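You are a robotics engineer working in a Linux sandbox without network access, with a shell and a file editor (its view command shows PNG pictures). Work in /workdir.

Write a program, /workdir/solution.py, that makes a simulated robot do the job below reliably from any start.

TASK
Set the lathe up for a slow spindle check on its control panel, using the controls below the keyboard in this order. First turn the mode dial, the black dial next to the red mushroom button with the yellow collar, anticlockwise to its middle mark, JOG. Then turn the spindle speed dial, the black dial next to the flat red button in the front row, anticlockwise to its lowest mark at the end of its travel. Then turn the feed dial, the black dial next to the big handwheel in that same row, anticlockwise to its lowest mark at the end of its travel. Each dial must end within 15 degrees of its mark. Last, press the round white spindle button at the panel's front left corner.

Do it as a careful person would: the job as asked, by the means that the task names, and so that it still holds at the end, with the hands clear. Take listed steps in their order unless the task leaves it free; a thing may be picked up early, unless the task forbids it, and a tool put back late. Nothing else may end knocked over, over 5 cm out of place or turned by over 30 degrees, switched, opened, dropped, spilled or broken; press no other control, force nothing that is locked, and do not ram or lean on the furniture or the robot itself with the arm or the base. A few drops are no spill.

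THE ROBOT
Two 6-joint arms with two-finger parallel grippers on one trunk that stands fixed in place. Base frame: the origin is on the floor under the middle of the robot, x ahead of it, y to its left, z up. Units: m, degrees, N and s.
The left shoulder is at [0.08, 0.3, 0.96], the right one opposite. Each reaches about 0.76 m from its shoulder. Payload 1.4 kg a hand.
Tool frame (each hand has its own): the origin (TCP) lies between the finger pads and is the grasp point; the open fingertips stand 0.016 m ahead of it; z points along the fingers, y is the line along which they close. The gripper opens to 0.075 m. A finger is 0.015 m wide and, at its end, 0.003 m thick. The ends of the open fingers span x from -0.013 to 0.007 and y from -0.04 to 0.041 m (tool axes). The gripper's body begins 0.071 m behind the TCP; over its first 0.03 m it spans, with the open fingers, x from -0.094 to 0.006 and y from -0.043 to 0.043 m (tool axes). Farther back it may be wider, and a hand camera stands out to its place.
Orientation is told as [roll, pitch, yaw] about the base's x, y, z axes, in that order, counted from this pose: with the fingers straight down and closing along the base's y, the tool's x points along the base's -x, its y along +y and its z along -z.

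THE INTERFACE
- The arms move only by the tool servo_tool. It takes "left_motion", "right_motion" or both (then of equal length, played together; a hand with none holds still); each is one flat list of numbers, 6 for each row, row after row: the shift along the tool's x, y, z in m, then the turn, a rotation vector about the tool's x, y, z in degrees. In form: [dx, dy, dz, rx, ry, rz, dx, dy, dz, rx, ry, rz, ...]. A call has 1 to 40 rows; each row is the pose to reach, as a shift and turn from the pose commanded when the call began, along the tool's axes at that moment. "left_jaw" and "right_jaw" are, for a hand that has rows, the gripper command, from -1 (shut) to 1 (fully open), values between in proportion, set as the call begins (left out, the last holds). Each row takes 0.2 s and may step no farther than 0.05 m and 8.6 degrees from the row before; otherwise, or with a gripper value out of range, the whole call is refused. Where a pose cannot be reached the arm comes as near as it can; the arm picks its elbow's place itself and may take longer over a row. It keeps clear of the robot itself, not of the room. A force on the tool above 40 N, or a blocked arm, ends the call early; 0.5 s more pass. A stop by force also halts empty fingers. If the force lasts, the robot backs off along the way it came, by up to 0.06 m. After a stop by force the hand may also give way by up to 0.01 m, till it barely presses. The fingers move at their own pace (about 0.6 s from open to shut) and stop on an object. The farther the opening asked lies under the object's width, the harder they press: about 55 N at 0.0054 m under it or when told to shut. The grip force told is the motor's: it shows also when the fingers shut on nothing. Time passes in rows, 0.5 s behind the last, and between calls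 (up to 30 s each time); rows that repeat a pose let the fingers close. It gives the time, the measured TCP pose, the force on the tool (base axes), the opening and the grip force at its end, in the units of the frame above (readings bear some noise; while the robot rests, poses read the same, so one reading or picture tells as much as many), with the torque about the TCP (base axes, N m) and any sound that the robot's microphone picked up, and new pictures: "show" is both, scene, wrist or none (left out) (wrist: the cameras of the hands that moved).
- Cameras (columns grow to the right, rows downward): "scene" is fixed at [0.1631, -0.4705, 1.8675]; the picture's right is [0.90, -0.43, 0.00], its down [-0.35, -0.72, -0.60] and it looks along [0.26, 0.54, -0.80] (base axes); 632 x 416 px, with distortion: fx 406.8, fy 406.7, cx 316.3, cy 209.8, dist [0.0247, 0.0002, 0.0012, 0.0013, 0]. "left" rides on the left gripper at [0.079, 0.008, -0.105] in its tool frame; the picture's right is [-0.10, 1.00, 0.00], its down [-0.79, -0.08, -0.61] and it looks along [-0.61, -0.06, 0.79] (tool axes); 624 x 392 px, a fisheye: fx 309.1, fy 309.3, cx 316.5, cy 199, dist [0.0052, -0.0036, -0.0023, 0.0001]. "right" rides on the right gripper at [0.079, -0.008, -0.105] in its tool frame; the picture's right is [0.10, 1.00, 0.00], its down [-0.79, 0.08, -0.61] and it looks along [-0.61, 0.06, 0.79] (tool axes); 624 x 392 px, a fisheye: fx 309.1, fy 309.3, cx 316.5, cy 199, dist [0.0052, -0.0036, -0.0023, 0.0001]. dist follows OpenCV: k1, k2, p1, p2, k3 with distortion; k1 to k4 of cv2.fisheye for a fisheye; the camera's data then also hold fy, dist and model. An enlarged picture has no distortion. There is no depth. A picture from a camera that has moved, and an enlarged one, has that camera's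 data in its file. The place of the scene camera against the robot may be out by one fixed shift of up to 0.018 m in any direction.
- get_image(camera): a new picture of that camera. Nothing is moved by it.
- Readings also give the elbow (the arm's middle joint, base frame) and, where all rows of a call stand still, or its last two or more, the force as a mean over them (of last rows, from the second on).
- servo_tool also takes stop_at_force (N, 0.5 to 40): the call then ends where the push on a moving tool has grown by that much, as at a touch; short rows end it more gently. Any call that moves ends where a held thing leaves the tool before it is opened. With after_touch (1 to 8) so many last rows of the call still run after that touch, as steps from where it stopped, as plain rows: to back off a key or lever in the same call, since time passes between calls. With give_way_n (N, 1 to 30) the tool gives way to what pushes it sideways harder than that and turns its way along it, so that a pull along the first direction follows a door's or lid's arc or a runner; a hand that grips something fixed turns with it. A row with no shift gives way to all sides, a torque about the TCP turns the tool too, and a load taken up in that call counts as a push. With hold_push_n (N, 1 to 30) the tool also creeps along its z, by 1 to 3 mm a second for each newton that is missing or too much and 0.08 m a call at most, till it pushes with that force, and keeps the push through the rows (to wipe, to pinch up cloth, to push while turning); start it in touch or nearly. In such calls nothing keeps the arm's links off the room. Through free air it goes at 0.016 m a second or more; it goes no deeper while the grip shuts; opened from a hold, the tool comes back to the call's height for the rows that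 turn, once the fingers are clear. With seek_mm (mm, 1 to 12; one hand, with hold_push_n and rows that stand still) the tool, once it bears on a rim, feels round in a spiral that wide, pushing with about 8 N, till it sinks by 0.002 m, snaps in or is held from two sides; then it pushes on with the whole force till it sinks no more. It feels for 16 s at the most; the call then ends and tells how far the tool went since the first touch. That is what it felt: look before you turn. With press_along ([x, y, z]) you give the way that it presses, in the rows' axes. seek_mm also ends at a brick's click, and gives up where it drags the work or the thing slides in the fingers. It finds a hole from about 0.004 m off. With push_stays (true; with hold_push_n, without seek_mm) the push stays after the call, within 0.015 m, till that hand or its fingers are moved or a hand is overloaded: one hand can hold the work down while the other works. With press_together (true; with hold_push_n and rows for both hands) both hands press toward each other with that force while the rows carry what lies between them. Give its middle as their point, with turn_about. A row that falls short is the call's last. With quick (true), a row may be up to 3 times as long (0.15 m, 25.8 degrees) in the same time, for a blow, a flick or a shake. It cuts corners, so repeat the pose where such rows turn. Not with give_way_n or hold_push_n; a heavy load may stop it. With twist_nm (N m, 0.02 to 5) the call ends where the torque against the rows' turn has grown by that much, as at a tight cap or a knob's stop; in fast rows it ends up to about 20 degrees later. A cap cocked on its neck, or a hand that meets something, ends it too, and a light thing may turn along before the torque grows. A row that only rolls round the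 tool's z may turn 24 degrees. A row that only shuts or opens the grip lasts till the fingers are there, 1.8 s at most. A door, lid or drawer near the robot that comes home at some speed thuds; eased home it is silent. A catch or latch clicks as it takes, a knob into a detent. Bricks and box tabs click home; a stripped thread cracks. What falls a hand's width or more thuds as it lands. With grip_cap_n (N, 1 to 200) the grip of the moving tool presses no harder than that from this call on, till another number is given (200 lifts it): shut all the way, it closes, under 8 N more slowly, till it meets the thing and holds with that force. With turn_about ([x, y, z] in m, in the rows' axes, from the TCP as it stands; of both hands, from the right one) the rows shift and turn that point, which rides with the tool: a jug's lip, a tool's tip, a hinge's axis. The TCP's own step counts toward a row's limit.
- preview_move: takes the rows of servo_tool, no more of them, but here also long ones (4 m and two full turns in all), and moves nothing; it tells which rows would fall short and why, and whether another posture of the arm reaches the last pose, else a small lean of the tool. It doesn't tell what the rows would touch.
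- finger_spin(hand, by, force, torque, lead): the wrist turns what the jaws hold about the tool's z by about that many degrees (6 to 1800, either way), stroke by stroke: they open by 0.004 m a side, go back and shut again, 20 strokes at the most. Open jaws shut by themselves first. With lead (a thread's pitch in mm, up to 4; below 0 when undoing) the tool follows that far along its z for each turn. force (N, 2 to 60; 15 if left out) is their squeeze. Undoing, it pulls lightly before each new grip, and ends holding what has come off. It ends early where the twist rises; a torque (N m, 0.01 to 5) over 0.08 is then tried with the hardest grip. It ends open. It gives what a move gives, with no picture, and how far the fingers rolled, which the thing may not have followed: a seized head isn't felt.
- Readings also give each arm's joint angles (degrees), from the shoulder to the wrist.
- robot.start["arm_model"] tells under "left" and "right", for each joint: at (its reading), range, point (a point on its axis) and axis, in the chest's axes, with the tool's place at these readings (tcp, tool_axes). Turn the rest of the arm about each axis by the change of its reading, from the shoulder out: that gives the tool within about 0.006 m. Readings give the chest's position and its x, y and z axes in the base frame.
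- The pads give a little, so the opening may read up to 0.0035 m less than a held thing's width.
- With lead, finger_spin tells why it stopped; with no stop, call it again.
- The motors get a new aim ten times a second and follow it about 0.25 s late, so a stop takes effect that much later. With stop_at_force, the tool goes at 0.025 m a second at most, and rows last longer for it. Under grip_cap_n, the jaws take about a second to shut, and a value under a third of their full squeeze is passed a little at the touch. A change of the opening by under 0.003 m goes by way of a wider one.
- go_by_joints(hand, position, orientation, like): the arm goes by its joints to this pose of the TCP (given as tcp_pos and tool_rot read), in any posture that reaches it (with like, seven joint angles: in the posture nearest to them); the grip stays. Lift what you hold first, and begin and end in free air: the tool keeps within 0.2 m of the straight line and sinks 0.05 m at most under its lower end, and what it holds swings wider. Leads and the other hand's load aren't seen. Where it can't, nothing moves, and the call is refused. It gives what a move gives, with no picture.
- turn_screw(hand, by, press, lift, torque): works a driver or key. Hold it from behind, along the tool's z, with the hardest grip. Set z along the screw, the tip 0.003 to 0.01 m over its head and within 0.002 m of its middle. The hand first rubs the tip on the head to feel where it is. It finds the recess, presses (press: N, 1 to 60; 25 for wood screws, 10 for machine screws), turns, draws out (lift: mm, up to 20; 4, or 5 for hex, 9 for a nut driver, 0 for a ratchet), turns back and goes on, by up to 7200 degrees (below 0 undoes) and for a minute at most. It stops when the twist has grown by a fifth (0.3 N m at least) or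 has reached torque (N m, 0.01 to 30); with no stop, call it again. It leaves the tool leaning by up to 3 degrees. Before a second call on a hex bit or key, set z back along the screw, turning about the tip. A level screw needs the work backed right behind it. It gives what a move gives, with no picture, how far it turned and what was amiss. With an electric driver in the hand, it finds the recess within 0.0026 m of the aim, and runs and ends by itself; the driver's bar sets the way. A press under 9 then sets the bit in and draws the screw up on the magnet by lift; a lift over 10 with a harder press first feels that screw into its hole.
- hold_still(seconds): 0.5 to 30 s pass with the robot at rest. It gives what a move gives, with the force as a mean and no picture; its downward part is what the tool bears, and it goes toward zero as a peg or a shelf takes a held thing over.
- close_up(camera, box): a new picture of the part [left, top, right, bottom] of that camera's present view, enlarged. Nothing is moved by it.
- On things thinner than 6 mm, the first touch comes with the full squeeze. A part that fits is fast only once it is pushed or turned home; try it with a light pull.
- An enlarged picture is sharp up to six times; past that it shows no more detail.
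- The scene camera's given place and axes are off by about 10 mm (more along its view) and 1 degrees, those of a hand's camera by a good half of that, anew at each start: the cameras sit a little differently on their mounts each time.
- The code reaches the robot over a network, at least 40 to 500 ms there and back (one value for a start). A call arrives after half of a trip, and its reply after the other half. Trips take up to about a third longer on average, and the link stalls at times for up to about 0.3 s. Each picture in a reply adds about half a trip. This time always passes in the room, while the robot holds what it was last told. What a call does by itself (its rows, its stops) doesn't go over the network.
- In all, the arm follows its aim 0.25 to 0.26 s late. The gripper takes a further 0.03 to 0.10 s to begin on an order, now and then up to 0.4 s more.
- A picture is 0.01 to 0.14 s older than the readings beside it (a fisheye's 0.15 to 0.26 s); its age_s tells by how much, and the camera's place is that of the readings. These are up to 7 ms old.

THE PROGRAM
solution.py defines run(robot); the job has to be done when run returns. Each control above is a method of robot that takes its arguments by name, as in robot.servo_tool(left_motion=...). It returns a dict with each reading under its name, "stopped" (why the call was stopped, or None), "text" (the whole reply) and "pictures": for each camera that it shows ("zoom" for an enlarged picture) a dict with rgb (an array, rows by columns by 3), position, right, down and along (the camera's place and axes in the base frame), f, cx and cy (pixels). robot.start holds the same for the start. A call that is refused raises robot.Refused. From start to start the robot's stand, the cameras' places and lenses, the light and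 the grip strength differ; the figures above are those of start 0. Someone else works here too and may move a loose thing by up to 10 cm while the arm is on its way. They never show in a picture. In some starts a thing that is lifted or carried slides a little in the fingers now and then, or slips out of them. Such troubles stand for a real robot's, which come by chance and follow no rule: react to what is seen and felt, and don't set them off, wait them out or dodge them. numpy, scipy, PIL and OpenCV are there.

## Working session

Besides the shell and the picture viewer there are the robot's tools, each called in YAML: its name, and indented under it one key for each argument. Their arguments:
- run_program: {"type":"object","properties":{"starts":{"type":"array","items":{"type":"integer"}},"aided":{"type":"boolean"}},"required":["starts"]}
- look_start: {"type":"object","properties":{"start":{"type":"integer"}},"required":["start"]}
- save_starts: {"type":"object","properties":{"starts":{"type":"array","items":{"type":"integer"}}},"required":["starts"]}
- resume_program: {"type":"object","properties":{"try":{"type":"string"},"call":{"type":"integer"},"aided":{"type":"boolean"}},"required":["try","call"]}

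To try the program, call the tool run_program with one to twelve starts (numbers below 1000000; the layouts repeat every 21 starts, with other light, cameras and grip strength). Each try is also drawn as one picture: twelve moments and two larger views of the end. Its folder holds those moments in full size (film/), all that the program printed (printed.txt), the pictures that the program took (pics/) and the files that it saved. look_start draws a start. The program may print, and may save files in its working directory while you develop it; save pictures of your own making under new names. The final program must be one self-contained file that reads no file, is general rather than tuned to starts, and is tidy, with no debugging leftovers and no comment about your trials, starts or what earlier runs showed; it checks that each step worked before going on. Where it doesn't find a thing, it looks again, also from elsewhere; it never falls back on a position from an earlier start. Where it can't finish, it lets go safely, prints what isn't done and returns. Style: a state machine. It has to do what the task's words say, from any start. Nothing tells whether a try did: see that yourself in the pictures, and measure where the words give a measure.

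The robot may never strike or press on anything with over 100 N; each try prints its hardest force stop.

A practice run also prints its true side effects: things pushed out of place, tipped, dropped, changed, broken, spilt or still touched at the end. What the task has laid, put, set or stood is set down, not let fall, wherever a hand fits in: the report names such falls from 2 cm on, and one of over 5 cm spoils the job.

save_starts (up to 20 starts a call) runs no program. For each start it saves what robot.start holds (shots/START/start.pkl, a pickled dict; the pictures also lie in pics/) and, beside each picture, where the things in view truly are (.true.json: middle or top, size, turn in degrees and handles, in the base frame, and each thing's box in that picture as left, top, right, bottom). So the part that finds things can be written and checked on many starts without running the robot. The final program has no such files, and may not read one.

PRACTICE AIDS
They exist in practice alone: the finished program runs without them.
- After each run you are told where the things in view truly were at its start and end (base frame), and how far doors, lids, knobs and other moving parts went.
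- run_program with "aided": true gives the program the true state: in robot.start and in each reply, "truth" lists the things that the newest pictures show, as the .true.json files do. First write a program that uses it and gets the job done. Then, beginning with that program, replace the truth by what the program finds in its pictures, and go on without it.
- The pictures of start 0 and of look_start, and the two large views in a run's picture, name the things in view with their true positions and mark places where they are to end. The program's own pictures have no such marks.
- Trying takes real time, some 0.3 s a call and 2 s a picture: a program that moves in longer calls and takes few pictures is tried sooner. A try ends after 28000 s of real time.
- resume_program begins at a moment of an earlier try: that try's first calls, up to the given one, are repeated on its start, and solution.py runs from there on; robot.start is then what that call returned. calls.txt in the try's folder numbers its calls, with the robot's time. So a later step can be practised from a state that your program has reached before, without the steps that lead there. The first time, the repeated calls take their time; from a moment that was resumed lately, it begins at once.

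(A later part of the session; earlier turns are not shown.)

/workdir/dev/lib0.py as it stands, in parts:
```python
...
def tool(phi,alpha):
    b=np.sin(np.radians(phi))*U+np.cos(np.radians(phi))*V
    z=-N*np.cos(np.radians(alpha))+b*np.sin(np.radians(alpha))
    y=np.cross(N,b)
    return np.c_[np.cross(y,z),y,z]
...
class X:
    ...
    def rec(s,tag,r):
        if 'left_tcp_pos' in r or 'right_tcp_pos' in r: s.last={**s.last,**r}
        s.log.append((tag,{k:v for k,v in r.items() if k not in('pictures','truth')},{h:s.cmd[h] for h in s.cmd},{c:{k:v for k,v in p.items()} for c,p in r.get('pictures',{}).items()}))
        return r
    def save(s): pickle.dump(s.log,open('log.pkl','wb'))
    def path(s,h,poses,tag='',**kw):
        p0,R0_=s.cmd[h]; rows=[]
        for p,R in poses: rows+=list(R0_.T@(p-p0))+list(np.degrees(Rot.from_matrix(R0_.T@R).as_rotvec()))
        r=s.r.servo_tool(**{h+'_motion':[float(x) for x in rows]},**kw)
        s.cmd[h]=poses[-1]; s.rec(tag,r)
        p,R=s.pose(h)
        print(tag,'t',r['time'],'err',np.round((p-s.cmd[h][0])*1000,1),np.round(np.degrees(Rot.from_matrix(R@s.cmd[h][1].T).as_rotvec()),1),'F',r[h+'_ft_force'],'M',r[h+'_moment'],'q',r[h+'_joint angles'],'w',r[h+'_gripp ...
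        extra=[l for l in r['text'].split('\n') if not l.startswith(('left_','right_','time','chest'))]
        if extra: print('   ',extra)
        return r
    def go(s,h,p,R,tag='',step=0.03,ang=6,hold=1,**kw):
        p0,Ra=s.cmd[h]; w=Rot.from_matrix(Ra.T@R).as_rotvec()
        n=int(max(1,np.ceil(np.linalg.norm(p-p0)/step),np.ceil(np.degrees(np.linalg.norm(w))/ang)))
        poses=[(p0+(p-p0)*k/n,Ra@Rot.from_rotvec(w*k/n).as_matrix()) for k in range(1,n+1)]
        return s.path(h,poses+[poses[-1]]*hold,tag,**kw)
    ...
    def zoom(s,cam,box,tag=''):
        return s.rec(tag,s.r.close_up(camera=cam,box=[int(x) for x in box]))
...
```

```bash
cd /workdir; cat > dev/e4.py <<'E'
def run(robot):
    x=X(robot)
    x.rec('start',robot.start)
    B=[140,0,490,260]
    try:
        h='left'
        x.zoom(h,B,'now')
        x.rec('still',robot.hold_still(seconds=1)); x.zoom(h,B,'1s')
        x.rec('still',robot.hold_still(seconds=3)); x.zoom(h,B,'4s')
        p,R=x.cmd[h]
        for d in (10,30,0,-20,0):
            x.go(h,p+d*0.001*N,R,'n',hold=4,step=0.005); x.zoom(h,B,'n%d'%d)
        x.go(h,p,R,'n',hold=4,left_jaw=1); x.zoom(h,B,'open')
    finally:
        x.save()
E
cat dev/lib0.py dev/e4.py | sed 's/if extra: print/if len(extra)>1: print/; s/^        print(tag/        if 0: print(tag/' > solution.py
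```

```text
(no output)
```

resume_program:
  try: "005_start14"
  call: 24

```text
start 14: the program ran to its end; ended at 57 s after 17 calls; force stops 0; side effects: none; picture: runs/008_start14/film.png
truly, at the start (base frame, m): mode dial middle [0.63, 0.065, 1.147], turned to 120.0 degrees (shut 0.0, open 120.0); spindle speed dial middle [0.587, 0.001, 1.121], turned to 120.0 degrees (shut 0.0, open 120.0); feed dial middle [0.602, -0.066, 1.12], turned to 60.0 degrees (shut 0.0, open 120.0); spindle button middle [0.559, 0.119, 1.113], slid to -0.0 (shut 0.0, open 0.003); route card middle [0.283, -0.325, 0.72], turned -37.0 degrees; ink pad middle [0.413, -0.414, 0.728], turned -45.0 degrees; marker pen middle [0.251, -0.456, 0.729], turned -51.0 degrees; white wiper cloth middle [0.526, -0.565, 0.723], its own corners [[0.368, -0.58, 0.725], [0.533, -0.721, 0.723], [0.677, -0.554, 0.724], [0.511, -0.413, 0.723]], 100% lying open; jog handwheel middle [0.628, -0.137, 1.122], turned to 0.0 degrees (shut 0.0, open 360.0); work tray middle [0.166, -0.541, 0.731], turned -45.0 degrees; feed hold button middle [0.573, 0.061, 1.113], slid to -0.0 (shut 0.0, open 0.003); emergency stop middle [0.602, 0.128, 1.152], slid to 0.0 (shut 0.0, open 0.007); air gun middle [0.742, -0.203, 1.03], turned 14.0 degrees; cycle start button middle [0.684, -0.2, 1.133], slid to -0.0 (shut 0.0, open 0.003); air gun trigger middle [0.741, -0.204, 1.055], turned to -0.0 degrees (shut 0.0, open 5.0); work lamp switch middle [0.686, -0.137, 1.15], turned to 90.0 degrees (shut 0.0, open 90.0)
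truly, at the end (base frame, m): mode dial middle [0.63, 0.065, 1.147], turned to 120.0 degrees (shut 0.0, open 120.0); spindle speed dial middle [0.587, 0.001, 1.121], turned to 120.0 degrees (shut 0.0, open 120.0); feed dial middle [0.602, -0.066, 1.12], turned to 60.0 degrees (shut 0.0, open 120.0); spindle button middle [0.559, 0.119, 1.113], slid to -0.0 (shut 0.0, open 0.003); emergency stop middle [0.602, 0.128, 1.152], slid to 0.0 (shut 0.0, open 0.007); feed hold button middle [0.573, 0.061, 1.113], slid to -0.0 (shut 0.0, open 0.003); route card middle [0.283, -0.325, 0.72], turned -37.0 degrees; ink pad middle [0.413, -0.414, 0.728], turned -45.0 degrees; marker pen middle [0.251, -0.456, 0.729], turned -51.0 degrees; jog step dial middle [0.667, -0.063, 1.15], turned to 0.0 degrees (shut 0.0, open 90.0); white wiper cloth middle [0.526, -0.565, 0.723], its own corners [[0.368, -0.58, 0.725], [0.533, -0.721, 0.723], [0.677, -0.554, 0.724], [0.511, -0.413, 0.723]], 100% lying open; jog handwheel middle [0.628, -0.137, 1.122], turned to 0.0 degrees (shut 0.0, open 360.0); work tray middle [0.166, -0.541, 0.731], turned -45.0 degrees; air gun middle [0.742, -0.203, 1.03], turned 14.0 degrees; work lamp switch middle [0.686, -0.137, 1.15], turned to 90.0 degrees (shut 0.0, open 90.0); cycle start button middle [0.684, -0.2, 1.133], slid to -0.0 (shut 0.0, open 0.003)
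truly, parts that move: mode dial turns from 0 (shut) to 120 (open) degrees: 120 at the start, 120 to 120 on the way, 120 at the end; spindle speed dial turns from 0 (shut) to 120 (open) degrees: 120 at the start, 120 to 120 on the way, 120 at the end; feed dial turns from 0 (shut) to 120 (open) degrees: 60 at the start, 60 to 60 on the way, 60 at the end; spindle button slides from 0 (shut) to 3 (open) mm: -0 at the start, -0 to -0 on the way, -0 at the end; jog handwheel turns from 0 (shut) to 360 (open) degrees: 0 at the start, 0 to 0 on the way, 0 at the end; feed hold button slides from 0 (shut) to 3 (open) mm: -0 at the start, -0 to -0 on the way, -0 at the end; emergency stop slides from 0 (shut) to 7 (open) mm: 0 at the start, 0 to 0 on the way, 0 at the end; cycle start button slides from 0 (shut) to 3 (open) mm: -0 at the start, -0 to -0 on the way, -0 at the end
```

```bash
cd /workdir/dev; python3 an2.py ../runs/008_start14 left | sed 's/  */ /g'
```

```text
now 36.1 65 0.83 cmd [-146.6 -54.1 116.6] read [-145.6 -53.4 120.0] true [-154.6 -71.1 102.2] rot [ 1.0 1.6 -4.1] qc [ 10.8 7.5 61.9 47.1 75.0 -16.0] qr-qc [-0.0 -0.1 0.3 -0.1 0.1 0.1] qt-qr [-1.3 -3.6 7.9 -2.7 -1.8 3.0]
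1s 37.9 110 0.92 cmd [-146.6 -54.1 116.6] read [-145.6 -51.9 122.6] true [-154.4 -53.0 140.2] rot [-0.3 -3.5 -2.6] qc [ 10.8 7.5 61.9 47.1 75.0 -16.0] qr-qc [-0.0 -0.1 -0.4 -0.2 0.1 -0.0] qt-qr [-1.4 -3.6 2.7 -2.7 -1.9 3.2]
4s 41.7 109 0.89 cmd [-146.6 -54.1 116.6] read [-145.7 -51.7 123.0] true [-154.6 -52.8 140.7] rot [-0.3 -3.5 -2.6] qc [ 10.8 7.5 61.9 47.1 75.0 -16.0] qr-qc [-0.0 -0.1 -0.5 -0.1 0.1 0.1] qt-qr [-1.4 -3.6 2.7 -2.7 -1.9 3.1]
n10 43.7 114 0.9 cmd [-146.6 -54.1 126.6] read [-146.7 -51.6 136.1] true [-156.6 -51.9 153.7] rot [-0.5 -3.5 -2.6] qc [ 11.1 8.1 58.7 49.7 75.3 -15.8] qr-qc [-0.1 -0.4 -0.6 -0.3 -0.2 -0.1] qt-qr [-1.6 -3.5 2.7 -2.6 -1.9 3.1]
n30 46.2 128 0.9 cmd [-146.6 -54.1 146.6] read [-148.5 -52.7 158.0] true [-158.8 -53.1 175.7] rot [-0.5 -3.5 -2.7] qc [ 11.8 10.0 51.1 55.4 75.9 -15.5] qr-qc [-0.3 -0.7 -0.6 0.0 -0.5 -0.3] qt-qr [-1.7 -3.6 2.7 -2.8 -2.0 3.1]
n0 49.0 107 0.88 cmd [-146.6 -54.1 116.6] read [-144.5 -52.3 123.7] true [-152.9 -53.2 141.2] rot [-0.3 -3.4 -2.6] qc [ 10.8 7.5 61.9 47.1 75.0 -16.0] qr-qc [ 0.3 0.6 -1.9 1.1 0.3 0.2] qt-qr [-1.4 -3.6 2.7 -2.7 -1.8 3.1]
n-20 51.6 98 0.89 cmd [-146.6 -54.1 96.6] read [-144.7 -52.8 102.2] true [-153.5 -53.2 119.5] rot [-0.3 -3.4 -2.6] qc [ 10.2 6.7 67.7 42.2 74.5 -16.3] qr-qc [ 0.2 0.4 -1.3 0.8 0.3 0.5] qt-qr [-1.4 -3.6 2.6 -2.5 -1.8 3.1]
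n0 54.2 107 0.89 cmd [-146.6 -54.1 116.6] read [-146.7 -52.0 123.5] true [-157.1 -52.2 140.8] rot [-0.6 -3.5 -2.7] qc [ 10.8 7.5 61.9 47.1 75.0 -16.0] qr-qc [-0.2 -0.4 -0.2 -0.4 -0.2 0.2] qt-qr [-1.6 -3.6 2.7 -2.6 -1.9 3.1]
open 56.4 106 0.9 cmd [-146.6 -54.1 116.6] read [-146.9 -51.9 123.8] true [-157.1 -52.1 141.1] rot [-0.5 -3.4 -2.6] qc [ 10.8 7.5 61.9 47.1 75.0 -16.0] qr-qc [-0.2 -0.4 -0.2 -0.3 -0.1 0.2] qt-qr [-1.6 -3.5 2.6 -2.7 -1.9 3.1]
```

```bash
cd /workdir; cat > dev/e5.py <<'E'
def run(robot):
    x=X(robot)
    o=np.array([0.6345,0.066,1.137])
    x.rec('start',robot.start)
    B=[140,0,490,260]
    def fr(phi,back,up,al=56):
        b=np.sin(np.radians(phi))*U+np.cos(np.radians(phi))*V
        return o+up*N-back*b,tool(phi,al)
    try:
        h='left'
        def S(tag,pr,n,**kw):
            x.go(h,*pr,tag,hold=0,**kw)
            for k in range(n): x.zoom(h,B,tag)
            x.rec('still',robot.hold_still(seconds=1)); x.zoom(h,B,tag+'_rest')
        S('fast',fr(50,.155,.12),10,left_jaw=-1)
        S('back',fr(60,0,.075,55),5)
        S('fast_nojaw',fr(50,.155,.12),8)
        S('back',fr(60,0,.075,55),0)
        S('slow',fr(50,.155,.12),4,step=0.01)
    finally:
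        x.save()
E
cat dev/lib0.py dev/e5.py | sed 's/if extra: print/if len(extra)>1: print/' > solution.py
```

```text
(no output)
```

resume_program:
  try: "005_start14"
  call: 21

```text
start 14: the program ran to its end; ended at 58 s after 42 calls; force stops 0; side effects: none; picture: runs/009_start14/film.png
truly, at the start (base frame, m): mode dial middle [0.63, 0.065, 1.147], turned to 120.0 degrees (shut 0.0, open 120.0); spindle speed dial middle [0.587, 0.001, 1.121], turned to 120.0 degrees (shut 0.0, open 120.0); feed dial middle [0.602, -0.066, 1.12], turned to 60.0 degrees (shut 0.0, open 120.0); spindle button middle [0.559, 0.119, 1.113], slid to -0.0 (shut 0.0, open 0.003); route card middle [0.283, -0.325, 0.72], turned -37.0 degrees; ink pad middle [0.413, -0.414, 0.728], turned -45.0 degrees; marker pen middle [0.251, -0.456, 0.729], turned -51.0 degrees; white wiper cloth middle [0.526, -0.565, 0.723], its own corners [[0.368, -0.58, 0.725], [0.533, -0.721, 0.723], [0.677, -0.554, 0.724], [0.511, -0.413, 0.723]], 100% lying open; jog handwheel middle [0.628, -0.137, 1.122], turned to 0.0 degrees (shut 0.0, open 360.0); work tray middle [0.166, -0.541, 0.731], turned -45.0 degrees; feed hold button middle [0.573, 0.061, 1.113], slid to -0.0 (shut 0.0, open 0.003); emergency stop middle [0.602, 0.128, 1.152], slid to 0.0 (shut 0.0, open 0.007); air gun middle [0.742, -0.203, 1.03], turned 14.0 degrees; cycle start button middle [0.684, -0.2, 1.133], slid to -0.0 (shut 0.0, open 0.003); air gun trigger middle [0.741, -0.204, 1.055], turned to -0.0 degrees (shut 0.0, open 5.0); work lamp switch middle [0.686, -0.137, 1.15], turned to 90.0 degrees (shut 0.0, open 90.0)
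truly, at the end (base frame, m): mode dial middle [0.63, 0.065, 1.147], turned to 120.0 degrees (shut 0.0, open 120.0); spindle speed dial middle [0.587, 0.001, 1.121], turned to 120.0 degrees (shut 0.0, open 120.0); feed dial middle [0.602, -0.066, 1.12], turned to 60.0 degrees (shut 0.0, open 120.0); spindle button middle [0.559, 0.119, 1.113], slid to -0.0 (shut 0.0, open 0.003); emergency stop middle [0.602, 0.128, 1.152], slid to 0.0 (shut 0.0, open 0.007); feed hold button middle [0.573, 0.061, 1.113], slid to -0.0 (shut 0.0, open 0.003); route card middle [0.283, -0.325, 0.72], turned -37.0 degrees; ink pad middle [0.413, -0.414, 0.728], turned -45.0 degrees; marker pen middle [0.251, -0.456, 0.729], turned -51.0 degrees; jog step dial middle [0.667, -0.063, 1.15], turned to 0.0 degrees (shut 0.0, open 90.0); white wiper cloth middle [0.526, -0.565, 0.723], its own corners [[0.368, -0.58, 0.725], [0.533, -0.721, 0.723], [0.677, -0.554, 0.724], [0.511, -0.413, 0.723]], 100% lying open; jog handwheel middle [0.628, -0.137, 1.122], turned to 0.0 degrees (shut 0.0, open 360.0); work lamp switch middle [0.686, -0.137, 1.15], turned to 90.0 degrees (shut 0.0, open 90.0); work tray middle [0.166, -0.541, 0.731], turned -45.0 degrees; air gun middle [0.742, -0.203, 1.03], turned 14.0 degrees; cycle start button middle [0.684, -0.2, 1.133], slid to -0.0 (shut 0.0, open 0.003)
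truly, parts that move: mode dial turns from 0 (shut) to 120 (open) degrees: 120 at the start, 120 to 120 on the way, 120 at the end; spindle speed dial turns from 0 (shut) to 120 (open) degrees: 120 at the start, 120 to 120 on the way, 120 at the end; feed dial turns from 0 (shut) to 120 (open) degrees: 60 at the start, 60 to 60 on the way, 60 at the end; spindle button slides from 0 (shut) to 3 (open) mm: -0 at the start, -0 to -0 on the way, -0 at the end; jog handwheel turns from 0 (shut) to 360 (open) degrees: 0 at the start, 0 to 0 on the way, 0 at the end; feed hold button slides from 0 (shut) to 3 (open) mm: -0 at the start, -0 to -0 on the way, -0 at the end; emergency stop slides from 0 (shut) to 7 (open) mm: 0 at the start, 0 to 0 on the way, 0 at the end; cycle start button slides from 0 (shut) to 3 (open) mm: -0 at the start, -0 to -0 on the way, -0 at the end
fast t 34.9 err [ 3.8 -3.   5. ] [ 0.  -1.4 -0.3] F [-0.5, -0.8, -0.3] M [0.0, -0.11, 0.0] q [20.5, -8.0, 0.0, 90.9, 22.2, 83.4, -22.1] w 0.0001 40.3 None
back t 40.4 err [ 3.5  0.8 -7.7] [0.4 0.7 1. ] F [1.0, -0.5, 0.1] M [-0.02, 0.07, 0.09] q [22.8, 44.9, 0.0, 14.8, 51.7, 79.6, -26.9] w 0.0001 41.0 None
fast_nojaw t 44.8 err [ 3.6 -3.1 -0.9] [ 0.6 -0.4 -0.5] F [1.7, -1.2, 0.7] M [0.01, -0.08, -0.02] q [20.5, -7.7, 0.0, 91.0, 23.0, 83.4, -22.3] w 0.0001 40.6 None
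back t 49.9 err [ 0.   3.3 -8.5] [0.7 1.5 1. ] F [-0.4, -0.4, 1.2] M [0.01, 0.15, 0.05] q [22.6, 43.1, 0.0, 17.7, 51.4, 79.5, -26.9] w 0.0001 40.7 None
    ['left hand out of reach, approached as far as the arm can: row 6 (row 6: the arm is stretched; short by 0.004 m and 0.0 degrees)', "left joints allow a turn about the tool's z of: [10.0, 0.0]"]
slow t 55.7 err [-1.6 -2.5  1.3] [ 0.4 -0.1 -0.2] F [2.6, -2.2, 4.7] M [0.02, -0.03, -0.06] q [20.8, -8.4, 0.0, 91.0, 24.0, 83.7, -22.0] w 0.0001 40.4 None
```

```bash
cd /workdir/dev; python3 an2.py ../runs/009_start14 left | sed 's/  */ /g; s/rot.*qt-qr/qt-qr/; s/cmd.*read/read/'
```

```text
fast 34.9 0 0.0 read [-113.6 -96.6 120.6] true [-156.2 -91.0 141.9] qt-qr [ -9.6 -1.6 -5.0 8.9 -13.0 1.3]
fast 34.9 0 0.0 read [-114.0 -99.5 115.7] true [-136.9 -85.5 125.0] qt-qr [-6.9 1.3 -4.6 5.7 -9.8 2.5]
fast 34.9 0 0.0 read [-114.5 -100.3 115.4] true [-127.6 -136.5 129.5] qt-qr [ 6.4 -7.0 5.7 4.1 11.6 2.1]
fast 34.9 51 0.76 read [-114.9 -101.3 114.4] true [-124.7 -129.9 86.1] qt-qr [-0.7 -3.7 9.8 -1.0 -1.4 3.2]
fast 34.9 50 0.74 read [-114.9 -100.7 115.1] true [-124.6 -127.5 91.1] qt-qr [-0.7 -3.7 9.0 -0.7 -1.4 3.2]
fast 34.9 63 0.84 read [-114.9 -101.0 114.8] true [-123.9 -123.1 98.7] qt-qr [-0.7 -3.7 8.0 -0.9 -1.3 3.2]
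fast 34.9 63 0.84 read [-114.9 -101.0 114.8] true [-123.4 -119.5 105.4] qt-qr [-0.6 -3.8 7.1 -0.9 -1.2 3.2]
fast 34.9 69 0.83 read [-114.9 -101.0 114.8] true [-123.1 -115.8 111.9] qt-qr [-0.6 -3.7 6.1 -0.8 -1.2 3.3]
fast 34.9 75 0.84 read [-114.9 -100.8 114.9] true [-122.9 -112.2 118.9] qt-qr [-0.6 -3.7 5.1 -0.8 -1.2 3.2]
fast 34.9 85 0.84 read [-114.9 -100.7 115.2] true [-122.8 -108.6 125.7] qt-qr [-0.7 -3.7 4.1 -0.8 -1.3 3.2]
fast_rest 38.4 102 0.86 read [-114.7 -99.0 118.5] true [-122.8 -102.4 138.2] qt-qr [-0.7 -3.7 1.8 -1.8 -1.5 3.3]
back 40.4 0 0.0 read [ 2.3 -2.3 60.1] true [15.7 20.0 97.6] qt-qr [ 0.7 21.2 0.2 36.3 -1.1 -2.0]
back 40.4 0 0.0 read [ 1.7 -4.9 55.2] true [ 10.1 -22.9 66.7] qt-qr [ 1.7 -10.1 20.4 -9.6 0.7 7.8]
back 40.4 0 0.0 read [ 1.8 -2.2 61.0] true [-29.8 6.5 90.1] qt-qr [-3.4 4.8 0.2 12.3 -3.0 5.7]
back 40.4 0 0.0 read [ 1.8 -1.4 62.4] true [ 33.1 -25.2 85.1] qt-qr [ 3.9 -8.4 16.6 -10.8 0.4 7.6]
back 40.4 0 0.0 read [ 1.8 -1.5 62.1] true [ 28.5 -28.7 84.3] qt-qr [ 4.3 -10.9 21.0 -12.2 1.9 6.6]
back_rest 42.8 110 0.85 read [ 2.1 -2.6 59.7] true [-4.4 0.9 78.0] qt-qr [-0.6 -7.3 11.4 -7.2 -0.9 3.4]
fast_nojaw 44.8 65 0.86 read [-114.0 -100.0 115.1] true [-121.6 -119.0 102.0] qt-qr [-0.6 -3.5 7.0 -1.9 -1.4 3.2]
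fast_nojaw 44.8 62 0.83 read [-114.2 -102.9 109.9] true [-122.3 -119.1 103.7] qt-qr [-0.6 -3.8 7.0 -1.8 -1.3 3.2]
fast_nojaw 44.8 62 0.82 read [-114.5 -101.2 114.3] true [-122.3 -119.2 103.8] qt-qr [-0.6 -3.7 6.9 -1.7 -1.3 3.3]
fast_nojaw 44.8 65 0.8 read [-115.5 -104.2 109.9] true [-122.6 -116.1 110.8] qt-qr [-0.6 -3.7 5.7 -1.2 -1.3 3.3]
fast_nojaw 44.8 78 0.84 read [-115.4 -103.3 111.1] true [-123.2 -112.7 118.8] qt-qr [-0.7 -3.9 4.7 -1.1 -1.3 3.3]
fast_nojaw 44.8 75 0.82 read [-115.1 -101.4 115.0] true [-122.9 -110.7 122.6] qt-qr [-0.6 -3.9 4.2 -1.1 -1.3 3.4]
fast_nojaw 44.8 93 0.87 read [-115.1 -100.9 115.8] true [-122.9 -105.8 132.0] qt-qr [-0.7 -3.9 2.8 -1.1 -1.5 3.3]
fast_nojaw 44.8 97 0.86 read [-115.1 -100.9 115.8] true [-123.0 -104.2 135.3] qt-qr [-0.7 -3.9 2.3 -1.1 -1.5 3.3]
fast_nojaw_rest 47.8 97 0.86 read [-115.2 -100.7 116.0] true [-122.9 -104.2 135.5] qt-qr [-0.7 -3.7 1.9 -1.9 -1.4 3.3]
back_rest 51.5 135 0.88 read [-0.4 -0.2 69.7] true [-10.8 5.1 104.4] qt-qr [ -0.6 -10.8 15.9 -11.0 -1.0 3.4]
slow 55.7 107 0.86 read [-115.6 -100.8 123.4] true [-123.1 -104.3 143.3] qt-qr [-0.6 -3.7 1.7 -1.8 -1.4 3.3]
slow 55.7 106 0.87 read [-115.6 -100.8 123.4] true [-123.3 -104.3 143.3] qt-qr [-0.7 -3.7 1.7 -1.8 -1.4 3.3]
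slow 55.7 107 0.86 read [-115.6 -100.8 123.3] true [-123.3 -104.3 143.2] qt-qr [-0.7 -3.7 1.8 -1.8 -1.4 3.3]
slow 55.7 106 0.86 read [-115.6 -100.8 123.3] true [-123.3 -104.2 143.3] qt-qr [-0.7 -3.7 1.7 -1.7 -1.4 3.3]
slow_rest 58.0 107 0.86 read [-115.6 -101.0 123.3] true [-123.2 -104.3 143.0] qt-qr [-0.7 -3.7 1.8 -1.8 -1.5 3.3]
```

```bash
cd /workdir; P=runs/009_start14/pics; ls $P | grep png | tr '\n' ' '; python3 - <<'E'
from PIL import Image
import glob
fs=sorted(glob.glob('/workdir/runs/009_start14/pics/*zoom.png'))
sel=[fs[i] for i in (0,1,2,3,11,12,13,14,15,16)]
W=Image.new('RGB',(312*5,312*2))
for k,f in enumerate(sel): W.paste(Image.open(f).resize((312,312)),(k%5*312,k//5*312))
W.save('/workdir/dev/a.png')
E
```

```text
027_left.png 027_scene.png 029_zoom.png 030_zoom.png 031_zoom.png 032_zoom.png 033_zoom.png 034_zoom.png 035_zoom.png 036_zoom.png 037_zoom.png 038_zoom.png 041_zoom.png 043_zoom.png 044_zoom.png 045_zoom.png 046_zoom.png 047_zoom.png 049_zoom.png 052_zoom.png 053_zoom.png 054_zoom.png 055_zoom.png 056_zoom.png 057_zoom.png 058_zoom.png 059_zoom.png 061_zoom.png 065_zoom.png 068_zoom.png 069_zoom.png 070_zoom.png 071_zoom.png 073_zoom.png 
```

View /workdir/dev/a.png

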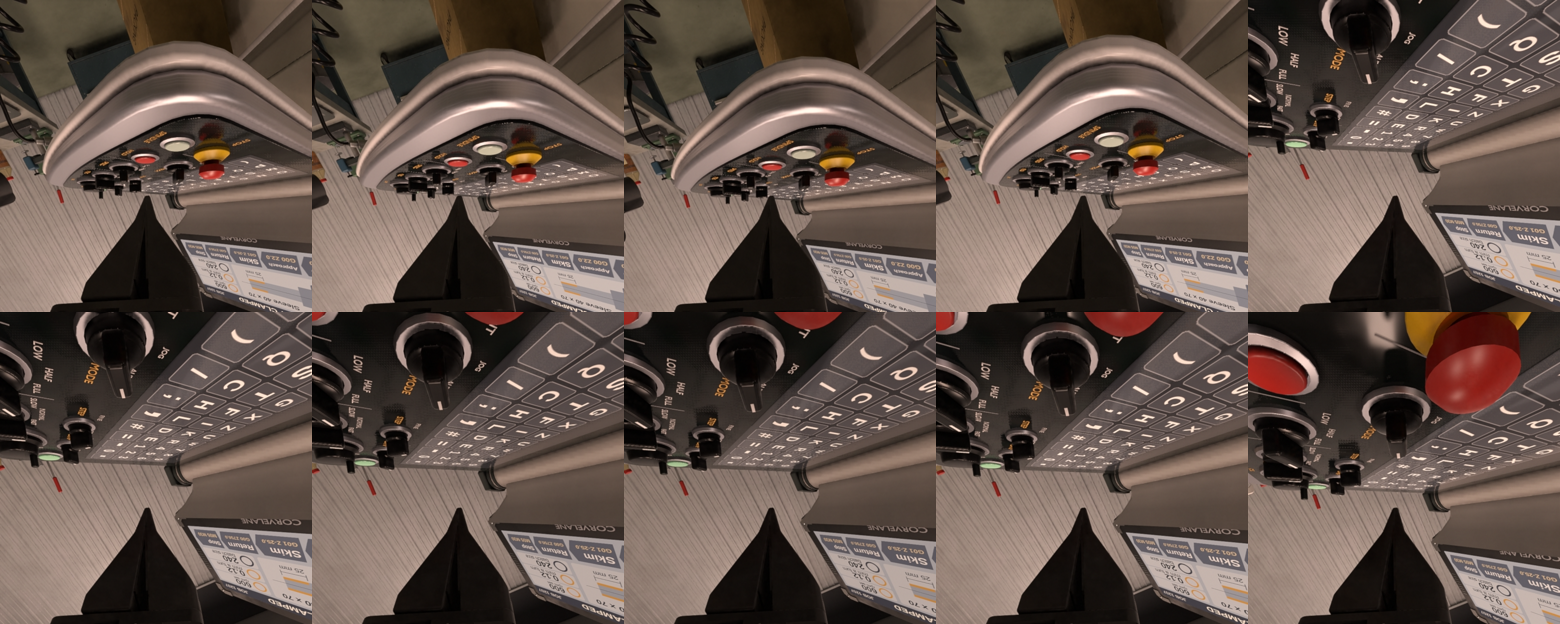

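```bash
cd /workdir; ls; ls dev runs; cat dev/p1_head.py; cat dev/p2_vision.py
```

```text
dev
pics
runs
shots
solution.py
start0
dev:
a.png
an2.py
b.png
ba.pkl
ba.py
e1.py
e2.py
e3.py
e4.py
e5.py
kin.py
lib0.py
m0.png
m1.png
m2.png
m3.png
mont.py
o1.py
o2.py
ortho.png
p1_head.py
p2_vision.py
pics.py
pose14.npz
reach.py
summ.py
t1.py
t2.py

runs:
003_start17
004_start14
004_start22
005_start14
006_start14
007_start14
008_start14
009_start14
"""Set a lathe up for a slow spindle check: three dials, then the spindle button.

The control panel is found by matching a drawing of it to the camera pictures.
The panel frame has its origin at the foot of the mode dial, x to the operator's
right, y up the slope and z out of the face. Lengths are in metres, except in the
drawing (millimetres). Angles are in degrees; a dial's angle is counted clockwise
from its middle mark.
"""
import itertools

import cv2
import numpy as np
from scipy.optimize import least_squares
from scipy.spatial.transform import Rotation

MM = 0.001
X, Y, Z = np.eye(3)


# ---------------------------------------------------------------- poses

def pose(position=(0, 0, 0), axes=None):
    result = np.eye(4)
    result[:3, 3] = position
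    if axes is not None:
        result[:3, :3] = Rotation.from_matrix(axes).as_matrix()
    return result


def turn(vector):
    """The pose that turns by a rotation vector."""
    result = np.eye(4)
    result[:3, :3] = Rotation.from_rotvec(vector, degrees=True).as_matrix()
    return result


def turn_of(transform):
    """The rotation vector of a pose."""
    return Rotation.from_matrix(transform[:3, :3]).as_rotvec(degrees=True)


def inverse(transform):
    return np.linalg.inv(transform)


def apply(transform, points):
    return np.asarray(points) @ transform[:3, :3].T + transform[:3, 3]


def between(first, last, share):
    """The pose a share of the way from one pose to another."""
    result = first @ turn(share * turn_of(inverse(first) @ last))
    result[:3, 3] = first[:3, 3] + share * (last[:3, 3] - first[:3, 3])
    return result


def gap(first, last):
    """Distance and angle between two poses."""
    step = inverse(first) @ last
    return np.linalg.norm(step[:3, 3]), np.linalg.norm(turn_of(step))


# ---------------------------------------------------------------- the panel's drawing

PANEL_SLOPE = 25.0
PANEL_MIDDLE = np.array([98, 40, 0]) * MM
DIALS = {"mode": (0, 0), "speed": (52, -63), "feed": (120, -65)}
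SMALL_DIALS = ((133, 5), (210, 5))
HANDWHEEL = (196, -58)
MUSHROOM = (-68, -8)
SPINDLE_BUTTON = (-70, -65)
BUTTON_TOP, SKIRT_TOP, BLADE_TOP = 6.5, 10.5, 26.0
BLADE_LENGTH, BLADE_WIDTH = 31.0, 10.0
POINTER = (4.0, 14.5)

BLACK, FACE, SILVER, STEEL = (12, 12, 12), (34, 34, 34), (190, 185, 190), (110, 108, 112)
WHITE, ORANGE, RED, YELLOW = (225, 220, 218), (215, 155, 70), (185, 40, 38), (185, 140, 20)
BUTTONS = ((SPINDLE_BUTTON, 18, (170, 178, 160)), ((-10, -65), 18, RED), ((270, -18), 21, (135, 195, 145)))
FACE_EDGE = ((-125, 260), (-125, -62), (-122, -74), (-118, -82), (-112, -89), (-105, -94), (-95, -98),
             (-85, -100), (-30, -106), (0, -109), (40, -112), (98, -114))
KEY_ROWS = ("()/;,#=-0.", "PQCHLDE123", "MSTFIKR456", "ONGXZUW789")
KEY_BARS = {"=": ((0, 6, 14, 3), (0, -2, 14, 3)), "-": ((0, 5, 12.6, 6.2),), ".": ((0, 0, 8.4, 9.2),),
            ",": ((0, 4.5, 8.2, 9), (0.5, -4.5, 5.5, 9))}
RULES = ((-43, -31, 7), (17, -101, -51), (86, -101, -25), (175, 13, 33))
MARKS = (("EDIT", -29.7, 21.3, 13.8), ("JOG", 0.3, 31.8, 9.4), ("AUTO", 30.1, 21.3, 18.2),
         ("LOW", 30.5, -38.2, 15), ("HALF", 52.1, -31.1, 15.4), ("FULL", 73.6, -38.1, 14),
         ("SLOW", 98.6, -40.1, 18.4), ("NORMAL", 120.1, -33.1, 27), ("FAST", 141.6, -40.1, 14),
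         ("FINE", 107.7, 21.9, 13), ("COARSE", 158.7, 21.9, 24.2), ("OFF", 184.7, 21.9, 11.4),
         ("ON", 235.8, 21.9, 10))
TITLES = (("STOP", -105.9, -8.1, 19.8), ("MODE", 39.1, -4.1, 23.4), ("SPINDLE", -65.9, -90.6, 31),
          ("HOLD", -10, -90.7, 22.4), ("SPEED", 52.1, -94.1, 22.2), ("FEED", 120.1, -96.2, 18.2),
          ("STEP", 100.1, 0.9, 17), ("LAMP", 177.2, 0.9, 20.4), ("CYCLE", 270.3, -48.1, 24.6),
          ("START", 270.2, -58.1, 24.4), ("JOG", 196.2, -99.4, 12))
SHEET = (-135, 331, -128, 255)
SHEET_STEP = 0.25


def circle(centre, radius):
    angles = np.linspace(0, 2 * np.pi, 32, endpoint=False)
    return np.add(centre, radius * np.c_[np.cos(angles), np.sin(angles)])


def oblong(centre, width, length, angle=0.0):
    corners = np.array([(-1, -1), (1, -1), (1, 1), (-1, 1)]) * (width / 2, length / 2)
    return np.add(centre, corners @ turn(angle * Z)[:2, :2])


def heading(angle):
    """The direction in the panel's face in which a dial at this angle points."""
    return np.array([np.sin(np.radians(angle)), np.cos(np.radians(angle)), 0.0])


def fill(image, points, colour):
    cv2.fillPoly(image, [np.round(points * 16).astype(np.int32)], colour, cv2.LINE_8, 4)


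def draw_sheet():
    """The flat print of the panel's face; the fourth channel marks what is drawn."""
    left, right, bottom, top = SHEET
    sheet = np.zeros((int((top - bottom) / SHEET_STEP), int((right - left) / SHEET_STEP), 4), np.uint8)

    def pixels(points):
        return (np.asarray(points, float) - (left, top)) * (1, -1) / SHEET_STEP

    def write(text, centre, width, height, stroke, colour, stretch):
        ink = np.zeros((200, 120 * len(text)), np.uint8)
        cv2.putText(ink, text, (20, 140), cv2.FONT_HERSHEY_SIMPLEX, 4, 255, stroke)
        x, y, w, h = cv2.boundingRect(ink)
        width = width if stretch else min(width, height * w / h)
        size = round(width / SHEET_STEP), round(height / SHEET_STEP)
        ink = cv2.resize(ink[y:y + h, x:x + w], size, interpolation=cv2.INTER_AREA)
        x, y = np.round(pixels(centre) - np.subtract(size, 1) / 2).astype(int)
        sheet[y:y + size[1], x:x + size[0], :3][ink > 127] = colour

    edge = np.array(FACE_EDGE + tuple((196 - x, y) for x, y in FACE_EDGE[::-1]), float)
    cv2.polylines(sheet, [pixels(edge).astype(np.int32)], False, SILVER + (255,), int(18 / SHEET_STEP))
    fill(sheet, pixels(edge), FACE + (255,))
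    fill(sheet, pixels(oblong((97.9, 144.6), 376.6, 205.2)), (58, 56, 62, 255))
    for row, signs in enumerate(KEY_ROWS):
        for column, sign in enumerate(signs):
            centre = np.array([-66.4 + 36.48 * column, 68.4 + 40 * row])
            for radius, colour in ((3.4, (175, 168, 172, 255)), (2.6, (82, 78, 86, 255))):
                rim = np.vstack([circle(corner, radius) for corner in oblong(centre, 25.5, 28.4)])
                fill(sheet, cv2.convexHull(pixels(rim).astype(np.float32))[:, 0], colour)
            centre += (-0.45, 0.7)
            for x, y, width, height in KEY_BARS.get(sign, ()):
                fill(sheet, pixels(oblong(centre + (x, y), width, height)), WHITE + (255,))
            if sign not in KEY_BARS:
                write(sign, centre, 5 if sign in "()/;" else 14, 17.2, 17, WHITE, False)
    for x, low, high in RULES:
        fill(sheet, pixels(oblong((x, (low + high) / 2), 0.7, high - low)), SILVER + (255,))
    for words, height, colour in ((MARKS, 5.0, WHITE), (TITLES, 6.2, ORANGE)):
        for text, x, y, width in words:
            write(text, (x, y), width, height, 14, colour, True)
    return cv2.GaussianBlur(sheet, (0, 0), 0.8)


def controls(angles):
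    """Each control as a stack of prisms: outline, bottom, top, side colour, top colour."""
    def knob(centre, radius):
        return [(circle(centre, radius), 0, 2.7, STEEL, SILVER),
                (circle(centre, radius - 4.3), 2.7, 2.7, BLACK, BLACK),
                (circle(centre, radius - 5), 2.7, SKIRT_TOP, BLACK, BLACK)]

    stacks = [knob(centre, 17) + [(circle(centre, 8), SKIRT_TOP, 25, BLACK, BLACK)] for centre in SMALL_DIALS]
    for name, centre in DIALS.items():
        stacks.append(knob(centre, 21.5))
        if name in angles:
            blade = oblong(centre, BLADE_WIDTH, BLADE_LENGTH, angles[name])
            stacks[-1].append((blade, SKIRT_TOP, BLADE_TOP, BLACK, BLACK))
    for centre, radius, colour in BUTTONS:
        stacks.append([(circle(centre, radius), 0, 2.8, STEEL, SILVER),
                       (circle(centre, radius - 4.5), 2.8, BUTTON_TOP, tuple(0.6 * c for c in colour), colour)])
    stacks.append([(circle(HANDWHEEL, 33), 0, 3.8, STEEL, SILVER),
                   (circle(HANDWHEEL, 27), 3.8, 5, BLACK, BLACK),
                   (circle(HANDWHEEL, 21), 5, 20, BLACK, BLACK)])
    stacks.append([(circle(MUSHROOM, 21.5), 0, 4, (110, 80, 10), YELLOW),
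                   (circle(MUSHROOM, 10), 4, 19, (70, 14, 12), RED),
                   (circle(MUSHROOM, 15), 19, 26, (110, 22, 20), RED),
                   (circle(MUSHROOM, 10), 26, 30, RED, RED)])
    return stacks


class Drawing:
    """Draws the panel as a camera would see it."""

    def __init__(self):
        self.sheet = draw_sheet()
        self.sheet_to_face = np.array([[SHEET_STEP * MM, 0, SHEET[0] * MM],
                                       [0, -SHEET_STEP * MM, SHEET[3] * MM], [0, 0, 1]])

    def render(self, lens, panel, size, angles, fine=3):
        """The picture, and where it is known, for the panel's pose in the camera's frame."""
        lens = np.array([[fine, 0, (fine - 1) / 2], [0, fine, (fine - 1) / 2], [0, 0, 1]]) @ lens
        warp = lens @ panel[:3, [0, 1, 3]] @ self.sheet_to_face
        image = cv2.warpPerspective(self.sheet, warp, (size[0] * fine, size[1] * fine))
        a, b, c = np.linalg.inv(warp)[2]
        image[a * np.arange(image.shape[1])[None] + b * np.arange(image.shape[0])[:, None] + c <= 0] = 0
        eye = inverse(panel)[:3, 3] / MM
        for stack in sorted(controls(angles), key=lambda s: -np.linalg.norm(s[0][0].mean(0) - eye[:2])):
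            for outline, bottom, top, side_colour, top_colour in stack:
                points = apply(panel, MM * np.vstack([np.c_[outline, np.full(len(outline), height)]
                                                      for height in (top, bottom)]))
                if points[:, 2].min() < 0.02:
                    continue
                spots = project(lens, points).astype(np.float32)
                fill(image, cv2.convexHull(spots)[:, 0], side_colour + (255,))
                if eye[2] > top:
                    fill(image, spots[:len(outline)], top_colour + (255,))
        image = cv2.resize(image, size, interpolation=cv2.INTER_AREA)
        return image[..., :3].astype(np.float32), image[..., 3] > 250


# ---------------------------------------------------------------- seeing

def project(lens, points):
    spots = points @ lens.T
    return spots[..., :2] / spots[..., 2:]


def contrast(image, small, large):
    """Band-passed colours, evened out so that glare and shade count alike."""
    band = cv2.GaussianBlur(image, (0, 0), small) - cv2.GaussianBlur(image, (0, 0), large)
    power = cv2.GaussianBlur((band ** 2).mean(2), (0, 0), 2 * large)
    return band / np.sqrt(power + 9)[..., None]


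class View:
    """A picture without distortion, and its camera as the robot tells it."""

    def __init__(self, picture):
        self.rgb = np.asarray(picture["rgb"], np.float32)
        self.size = self.rgb.shape[1::-1]
        self.lens = np.array([[picture["f"], 0, picture["cx"]], [0, picture["f"], picture["cy"]], [0, 0, 1]])
        self.camera = pose(picture["position"], np.c_[picture["right"], picture["down"], picture["along"]])

    def flatten(self, panel, bounds, step, height=0.0):
        """A plane over the panel's face seen square on, and where it is in the picture (mm)."""
        left, right, bottom, top = bounds
        xs, ys = np.meshgrid(np.arange(left, right, step), np.arange(top, bottom, -step))
        points = apply(panel, MM * np.dstack([xs, ys, np.full(xs.shape, height)]))
        ahead = points[..., 2] > 0.02
        spots = project(self.lens, np.where(ahead[..., None], points, Z)).astype(np.float32)
        seen = ahead & (spots > 0).all(2) & (spots < np.subtract(self.size, 1)).all(2)
        return cv2.remap(self.rgb, spots, None, cv2.INTER_LINEAR, borderMode=cv2.BORDER_REPLICATE), seen


class Fit:
    """The panel's pose in a camera's frame, and how well the picture bears it out."""

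    def __init__(self, panel, count=0, share=0.0, spread=None):
        self.panel, self.count, self.share, self.spread = panel, count, share, spread

    @property
    def good(self):
        return self.count >= 25 and self.share >= 0.35


class Finder:
    """Finds the panel in a picture."""

    COARSE = 3.0
    PATCH = 16

    def __init__(self):
        self.drawing = Drawing()
        left, right, bottom, top = SHEET
        focus = 1000 / self.COARSE
        lens = np.array([[10 * focus, 0, -left / self.COARSE], [0, 10 * focus, top / self.COARSE], [0, 0, 1]])
        size = int((right - left) / self.COARSE), int((top - bottom) / self.COARSE)
        image, known = self.drawing.render(lens, pose(10 * Z) @ turn(180 * X), size, {}, fine=6)
        known = cv2.erode(known.astype(np.uint8), np.ones((3, 3)), borderValue=0)
        self.pattern = contrast(image, 1.2, 4) * known[..., None]

    def search(self, view, guesses, margin, keep):
        """Slide each guessed pose in its own plane, by up to margin (mm); give the best ones."""
        bounds = np.add(SHEET, (-margin, margin, -margin, margin))
        found = []
        for guess in guesses:
            flat, seen = view.flatten(guess, bounds, self.COARSE)
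            scores = cv2.matchTemplate(contrast(flat, 1.2, 4) * seen[..., None], self.pattern, cv2.TM_CCORR)
            _, score, _, (column, row) = cv2.minMaxLoc(scores)
            shift = (column * self.COARSE - margin) * X + (margin - row * self.COARSE) * Y
            found.append((score, guess @ pose(shift * MM)))
        return [panel for _, panel in sorted(found, key=lambda item: -item[0])[:keep]]

    def match(self, view, panel, angles, reach):
        """Look for patches of the drawing within reach (pixels) of where the pose puts them."""
        image, known = self.drawing.render(view.lens, panel, view.size, angles)
        blur = max(1.0, reach / 7)
        image, picture = cv2.GaussianBlur(image, (0, 0), blur), cv2.GaussianBlur(view.rgb, (0, 0), 0.8 * blur)
        half = self.PATCH
        room = cv2.erode(known.astype(np.uint8), np.ones((half + 1, half + 1)))
        edge = half + reach + 1
        room[:edge], room[-edge:], room[:, :edge], room[:, -edge:] = 0, 0, 0, 0
        grey = image.mean(2)
        corners = cv2.goodFeaturesToTrack(grey, 300, 0.01, 13, mask=room, blockSize=11)
        corners = np.zeros((0, 2), int) if corners is None else corners[:, 0].astype(int)
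        slopes = np.dstack(np.gradient(grey)[::-1])
        pairs = []
        for x, y in corners:
            patch = np.s_[y - half:y + half + 1, x - half:x + half + 1]
            window = picture[y - half - reach:y + half + reach + 1, x - half - reach:x + half + reach + 1]
            scores = cv2.matchTemplate(window, image[patch], cv2.TM_CCORR if False else cv2.TM_CCOEFF_NORMED)
            _, score, _, (i, j) = cv2.minMaxLoc(scores)
            if score < 0.55 or not (0 < i < 2 * reach and 0 < j < 2 * reach):
                continue
            near = scores[j - 1:j + 2, i - 1:i + 2]
            slope = np.array([near[1, 2] - near[1, 0], near[2, 1] - near[0, 1]]) / 2
            skew = (near[2, 2] + near[0, 0] - near[0, 2] - near[2, 0]) / 4
            bend = np.array([[near[1, 0] + near[1, 2] - 2 * score, skew], [skew, near[0, 1] + near[2, 1] - 2 * score]])
            nudge = np.clip(-np.linalg.solve(bend - 1e-4 * np.eye(2), slope), -1, 1)
            texture = slopes[patch].reshape(-1, 2)
            texture = texture.T @ texture
            weight = np.linalg.cholesky(texture / np.trace(texture) + 1e-3 * np.eye(2)).T * np.sqrt(2) * score
            pairs.append(((x, y), (x + i - reach + nudge[0], y + j - reach + nudge[1]), weight))
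        return pairs, len(corners)

    def refine(self, view, panel, angles, reaches=(14, 7, 4, 4)):
        fit = Fit(panel)
        for reach in reaches:
            pairs, tried = self.match(view, panel, angles, reach)
            if len(pairs) < 12:
                return Fit(panel)
            drawn, seen, weights = (np.array(part, float) for part in zip(*pairs))
            camera = inverse(panel)
            rays = np.c_[drawn, np.ones(len(drawn))] @ np.linalg.inv(view.lens).T @ camera[:3, :3].T
            depths = -camera[2, 3] / np.minimum(rays[:, 2], -1e-3)
            points = apply(panel, camera[:3, 3] + rays * np.minimum(depths, 3.0)[:, None])
            pivot = pose(np.median(points, axis=0))

            def change(values):
                return pivot @ pose(values[:3] * MM) @ turn(values[3:]) @ inverse(pivot)

            def errors(values):
                misses = project(view.lens, apply(change(values), points)) - seen
                return np.einsum("nij,nj->ni", weights, misses).ravel()

            values = np.zeros(6)
            for scale in (reach / 3, max(0.5, reach / 10)):
                values = least_squares(errors, values, loss="cauchy", f_scale=scale, max_nfev=30).x
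            panel = change(values) @ panel
            misses = np.linalg.norm(errors(values).reshape(-1, 2), axis=1)
            count = int((misses < 1.2).sum())
            fit = Fit(panel, count, count / tried, np.median(misses))
        return fit

    def find(self, view, guesses, margin, angles):
        fits = []
        for panel in self.search(view, guesses, margin, keep=4):
            fits.append(self.refine(view, panel, angles))
            if fits[-1].good and fits[-1].share > 0.6:
                break
        return max(fits, key=lambda fit: fit.count)
```

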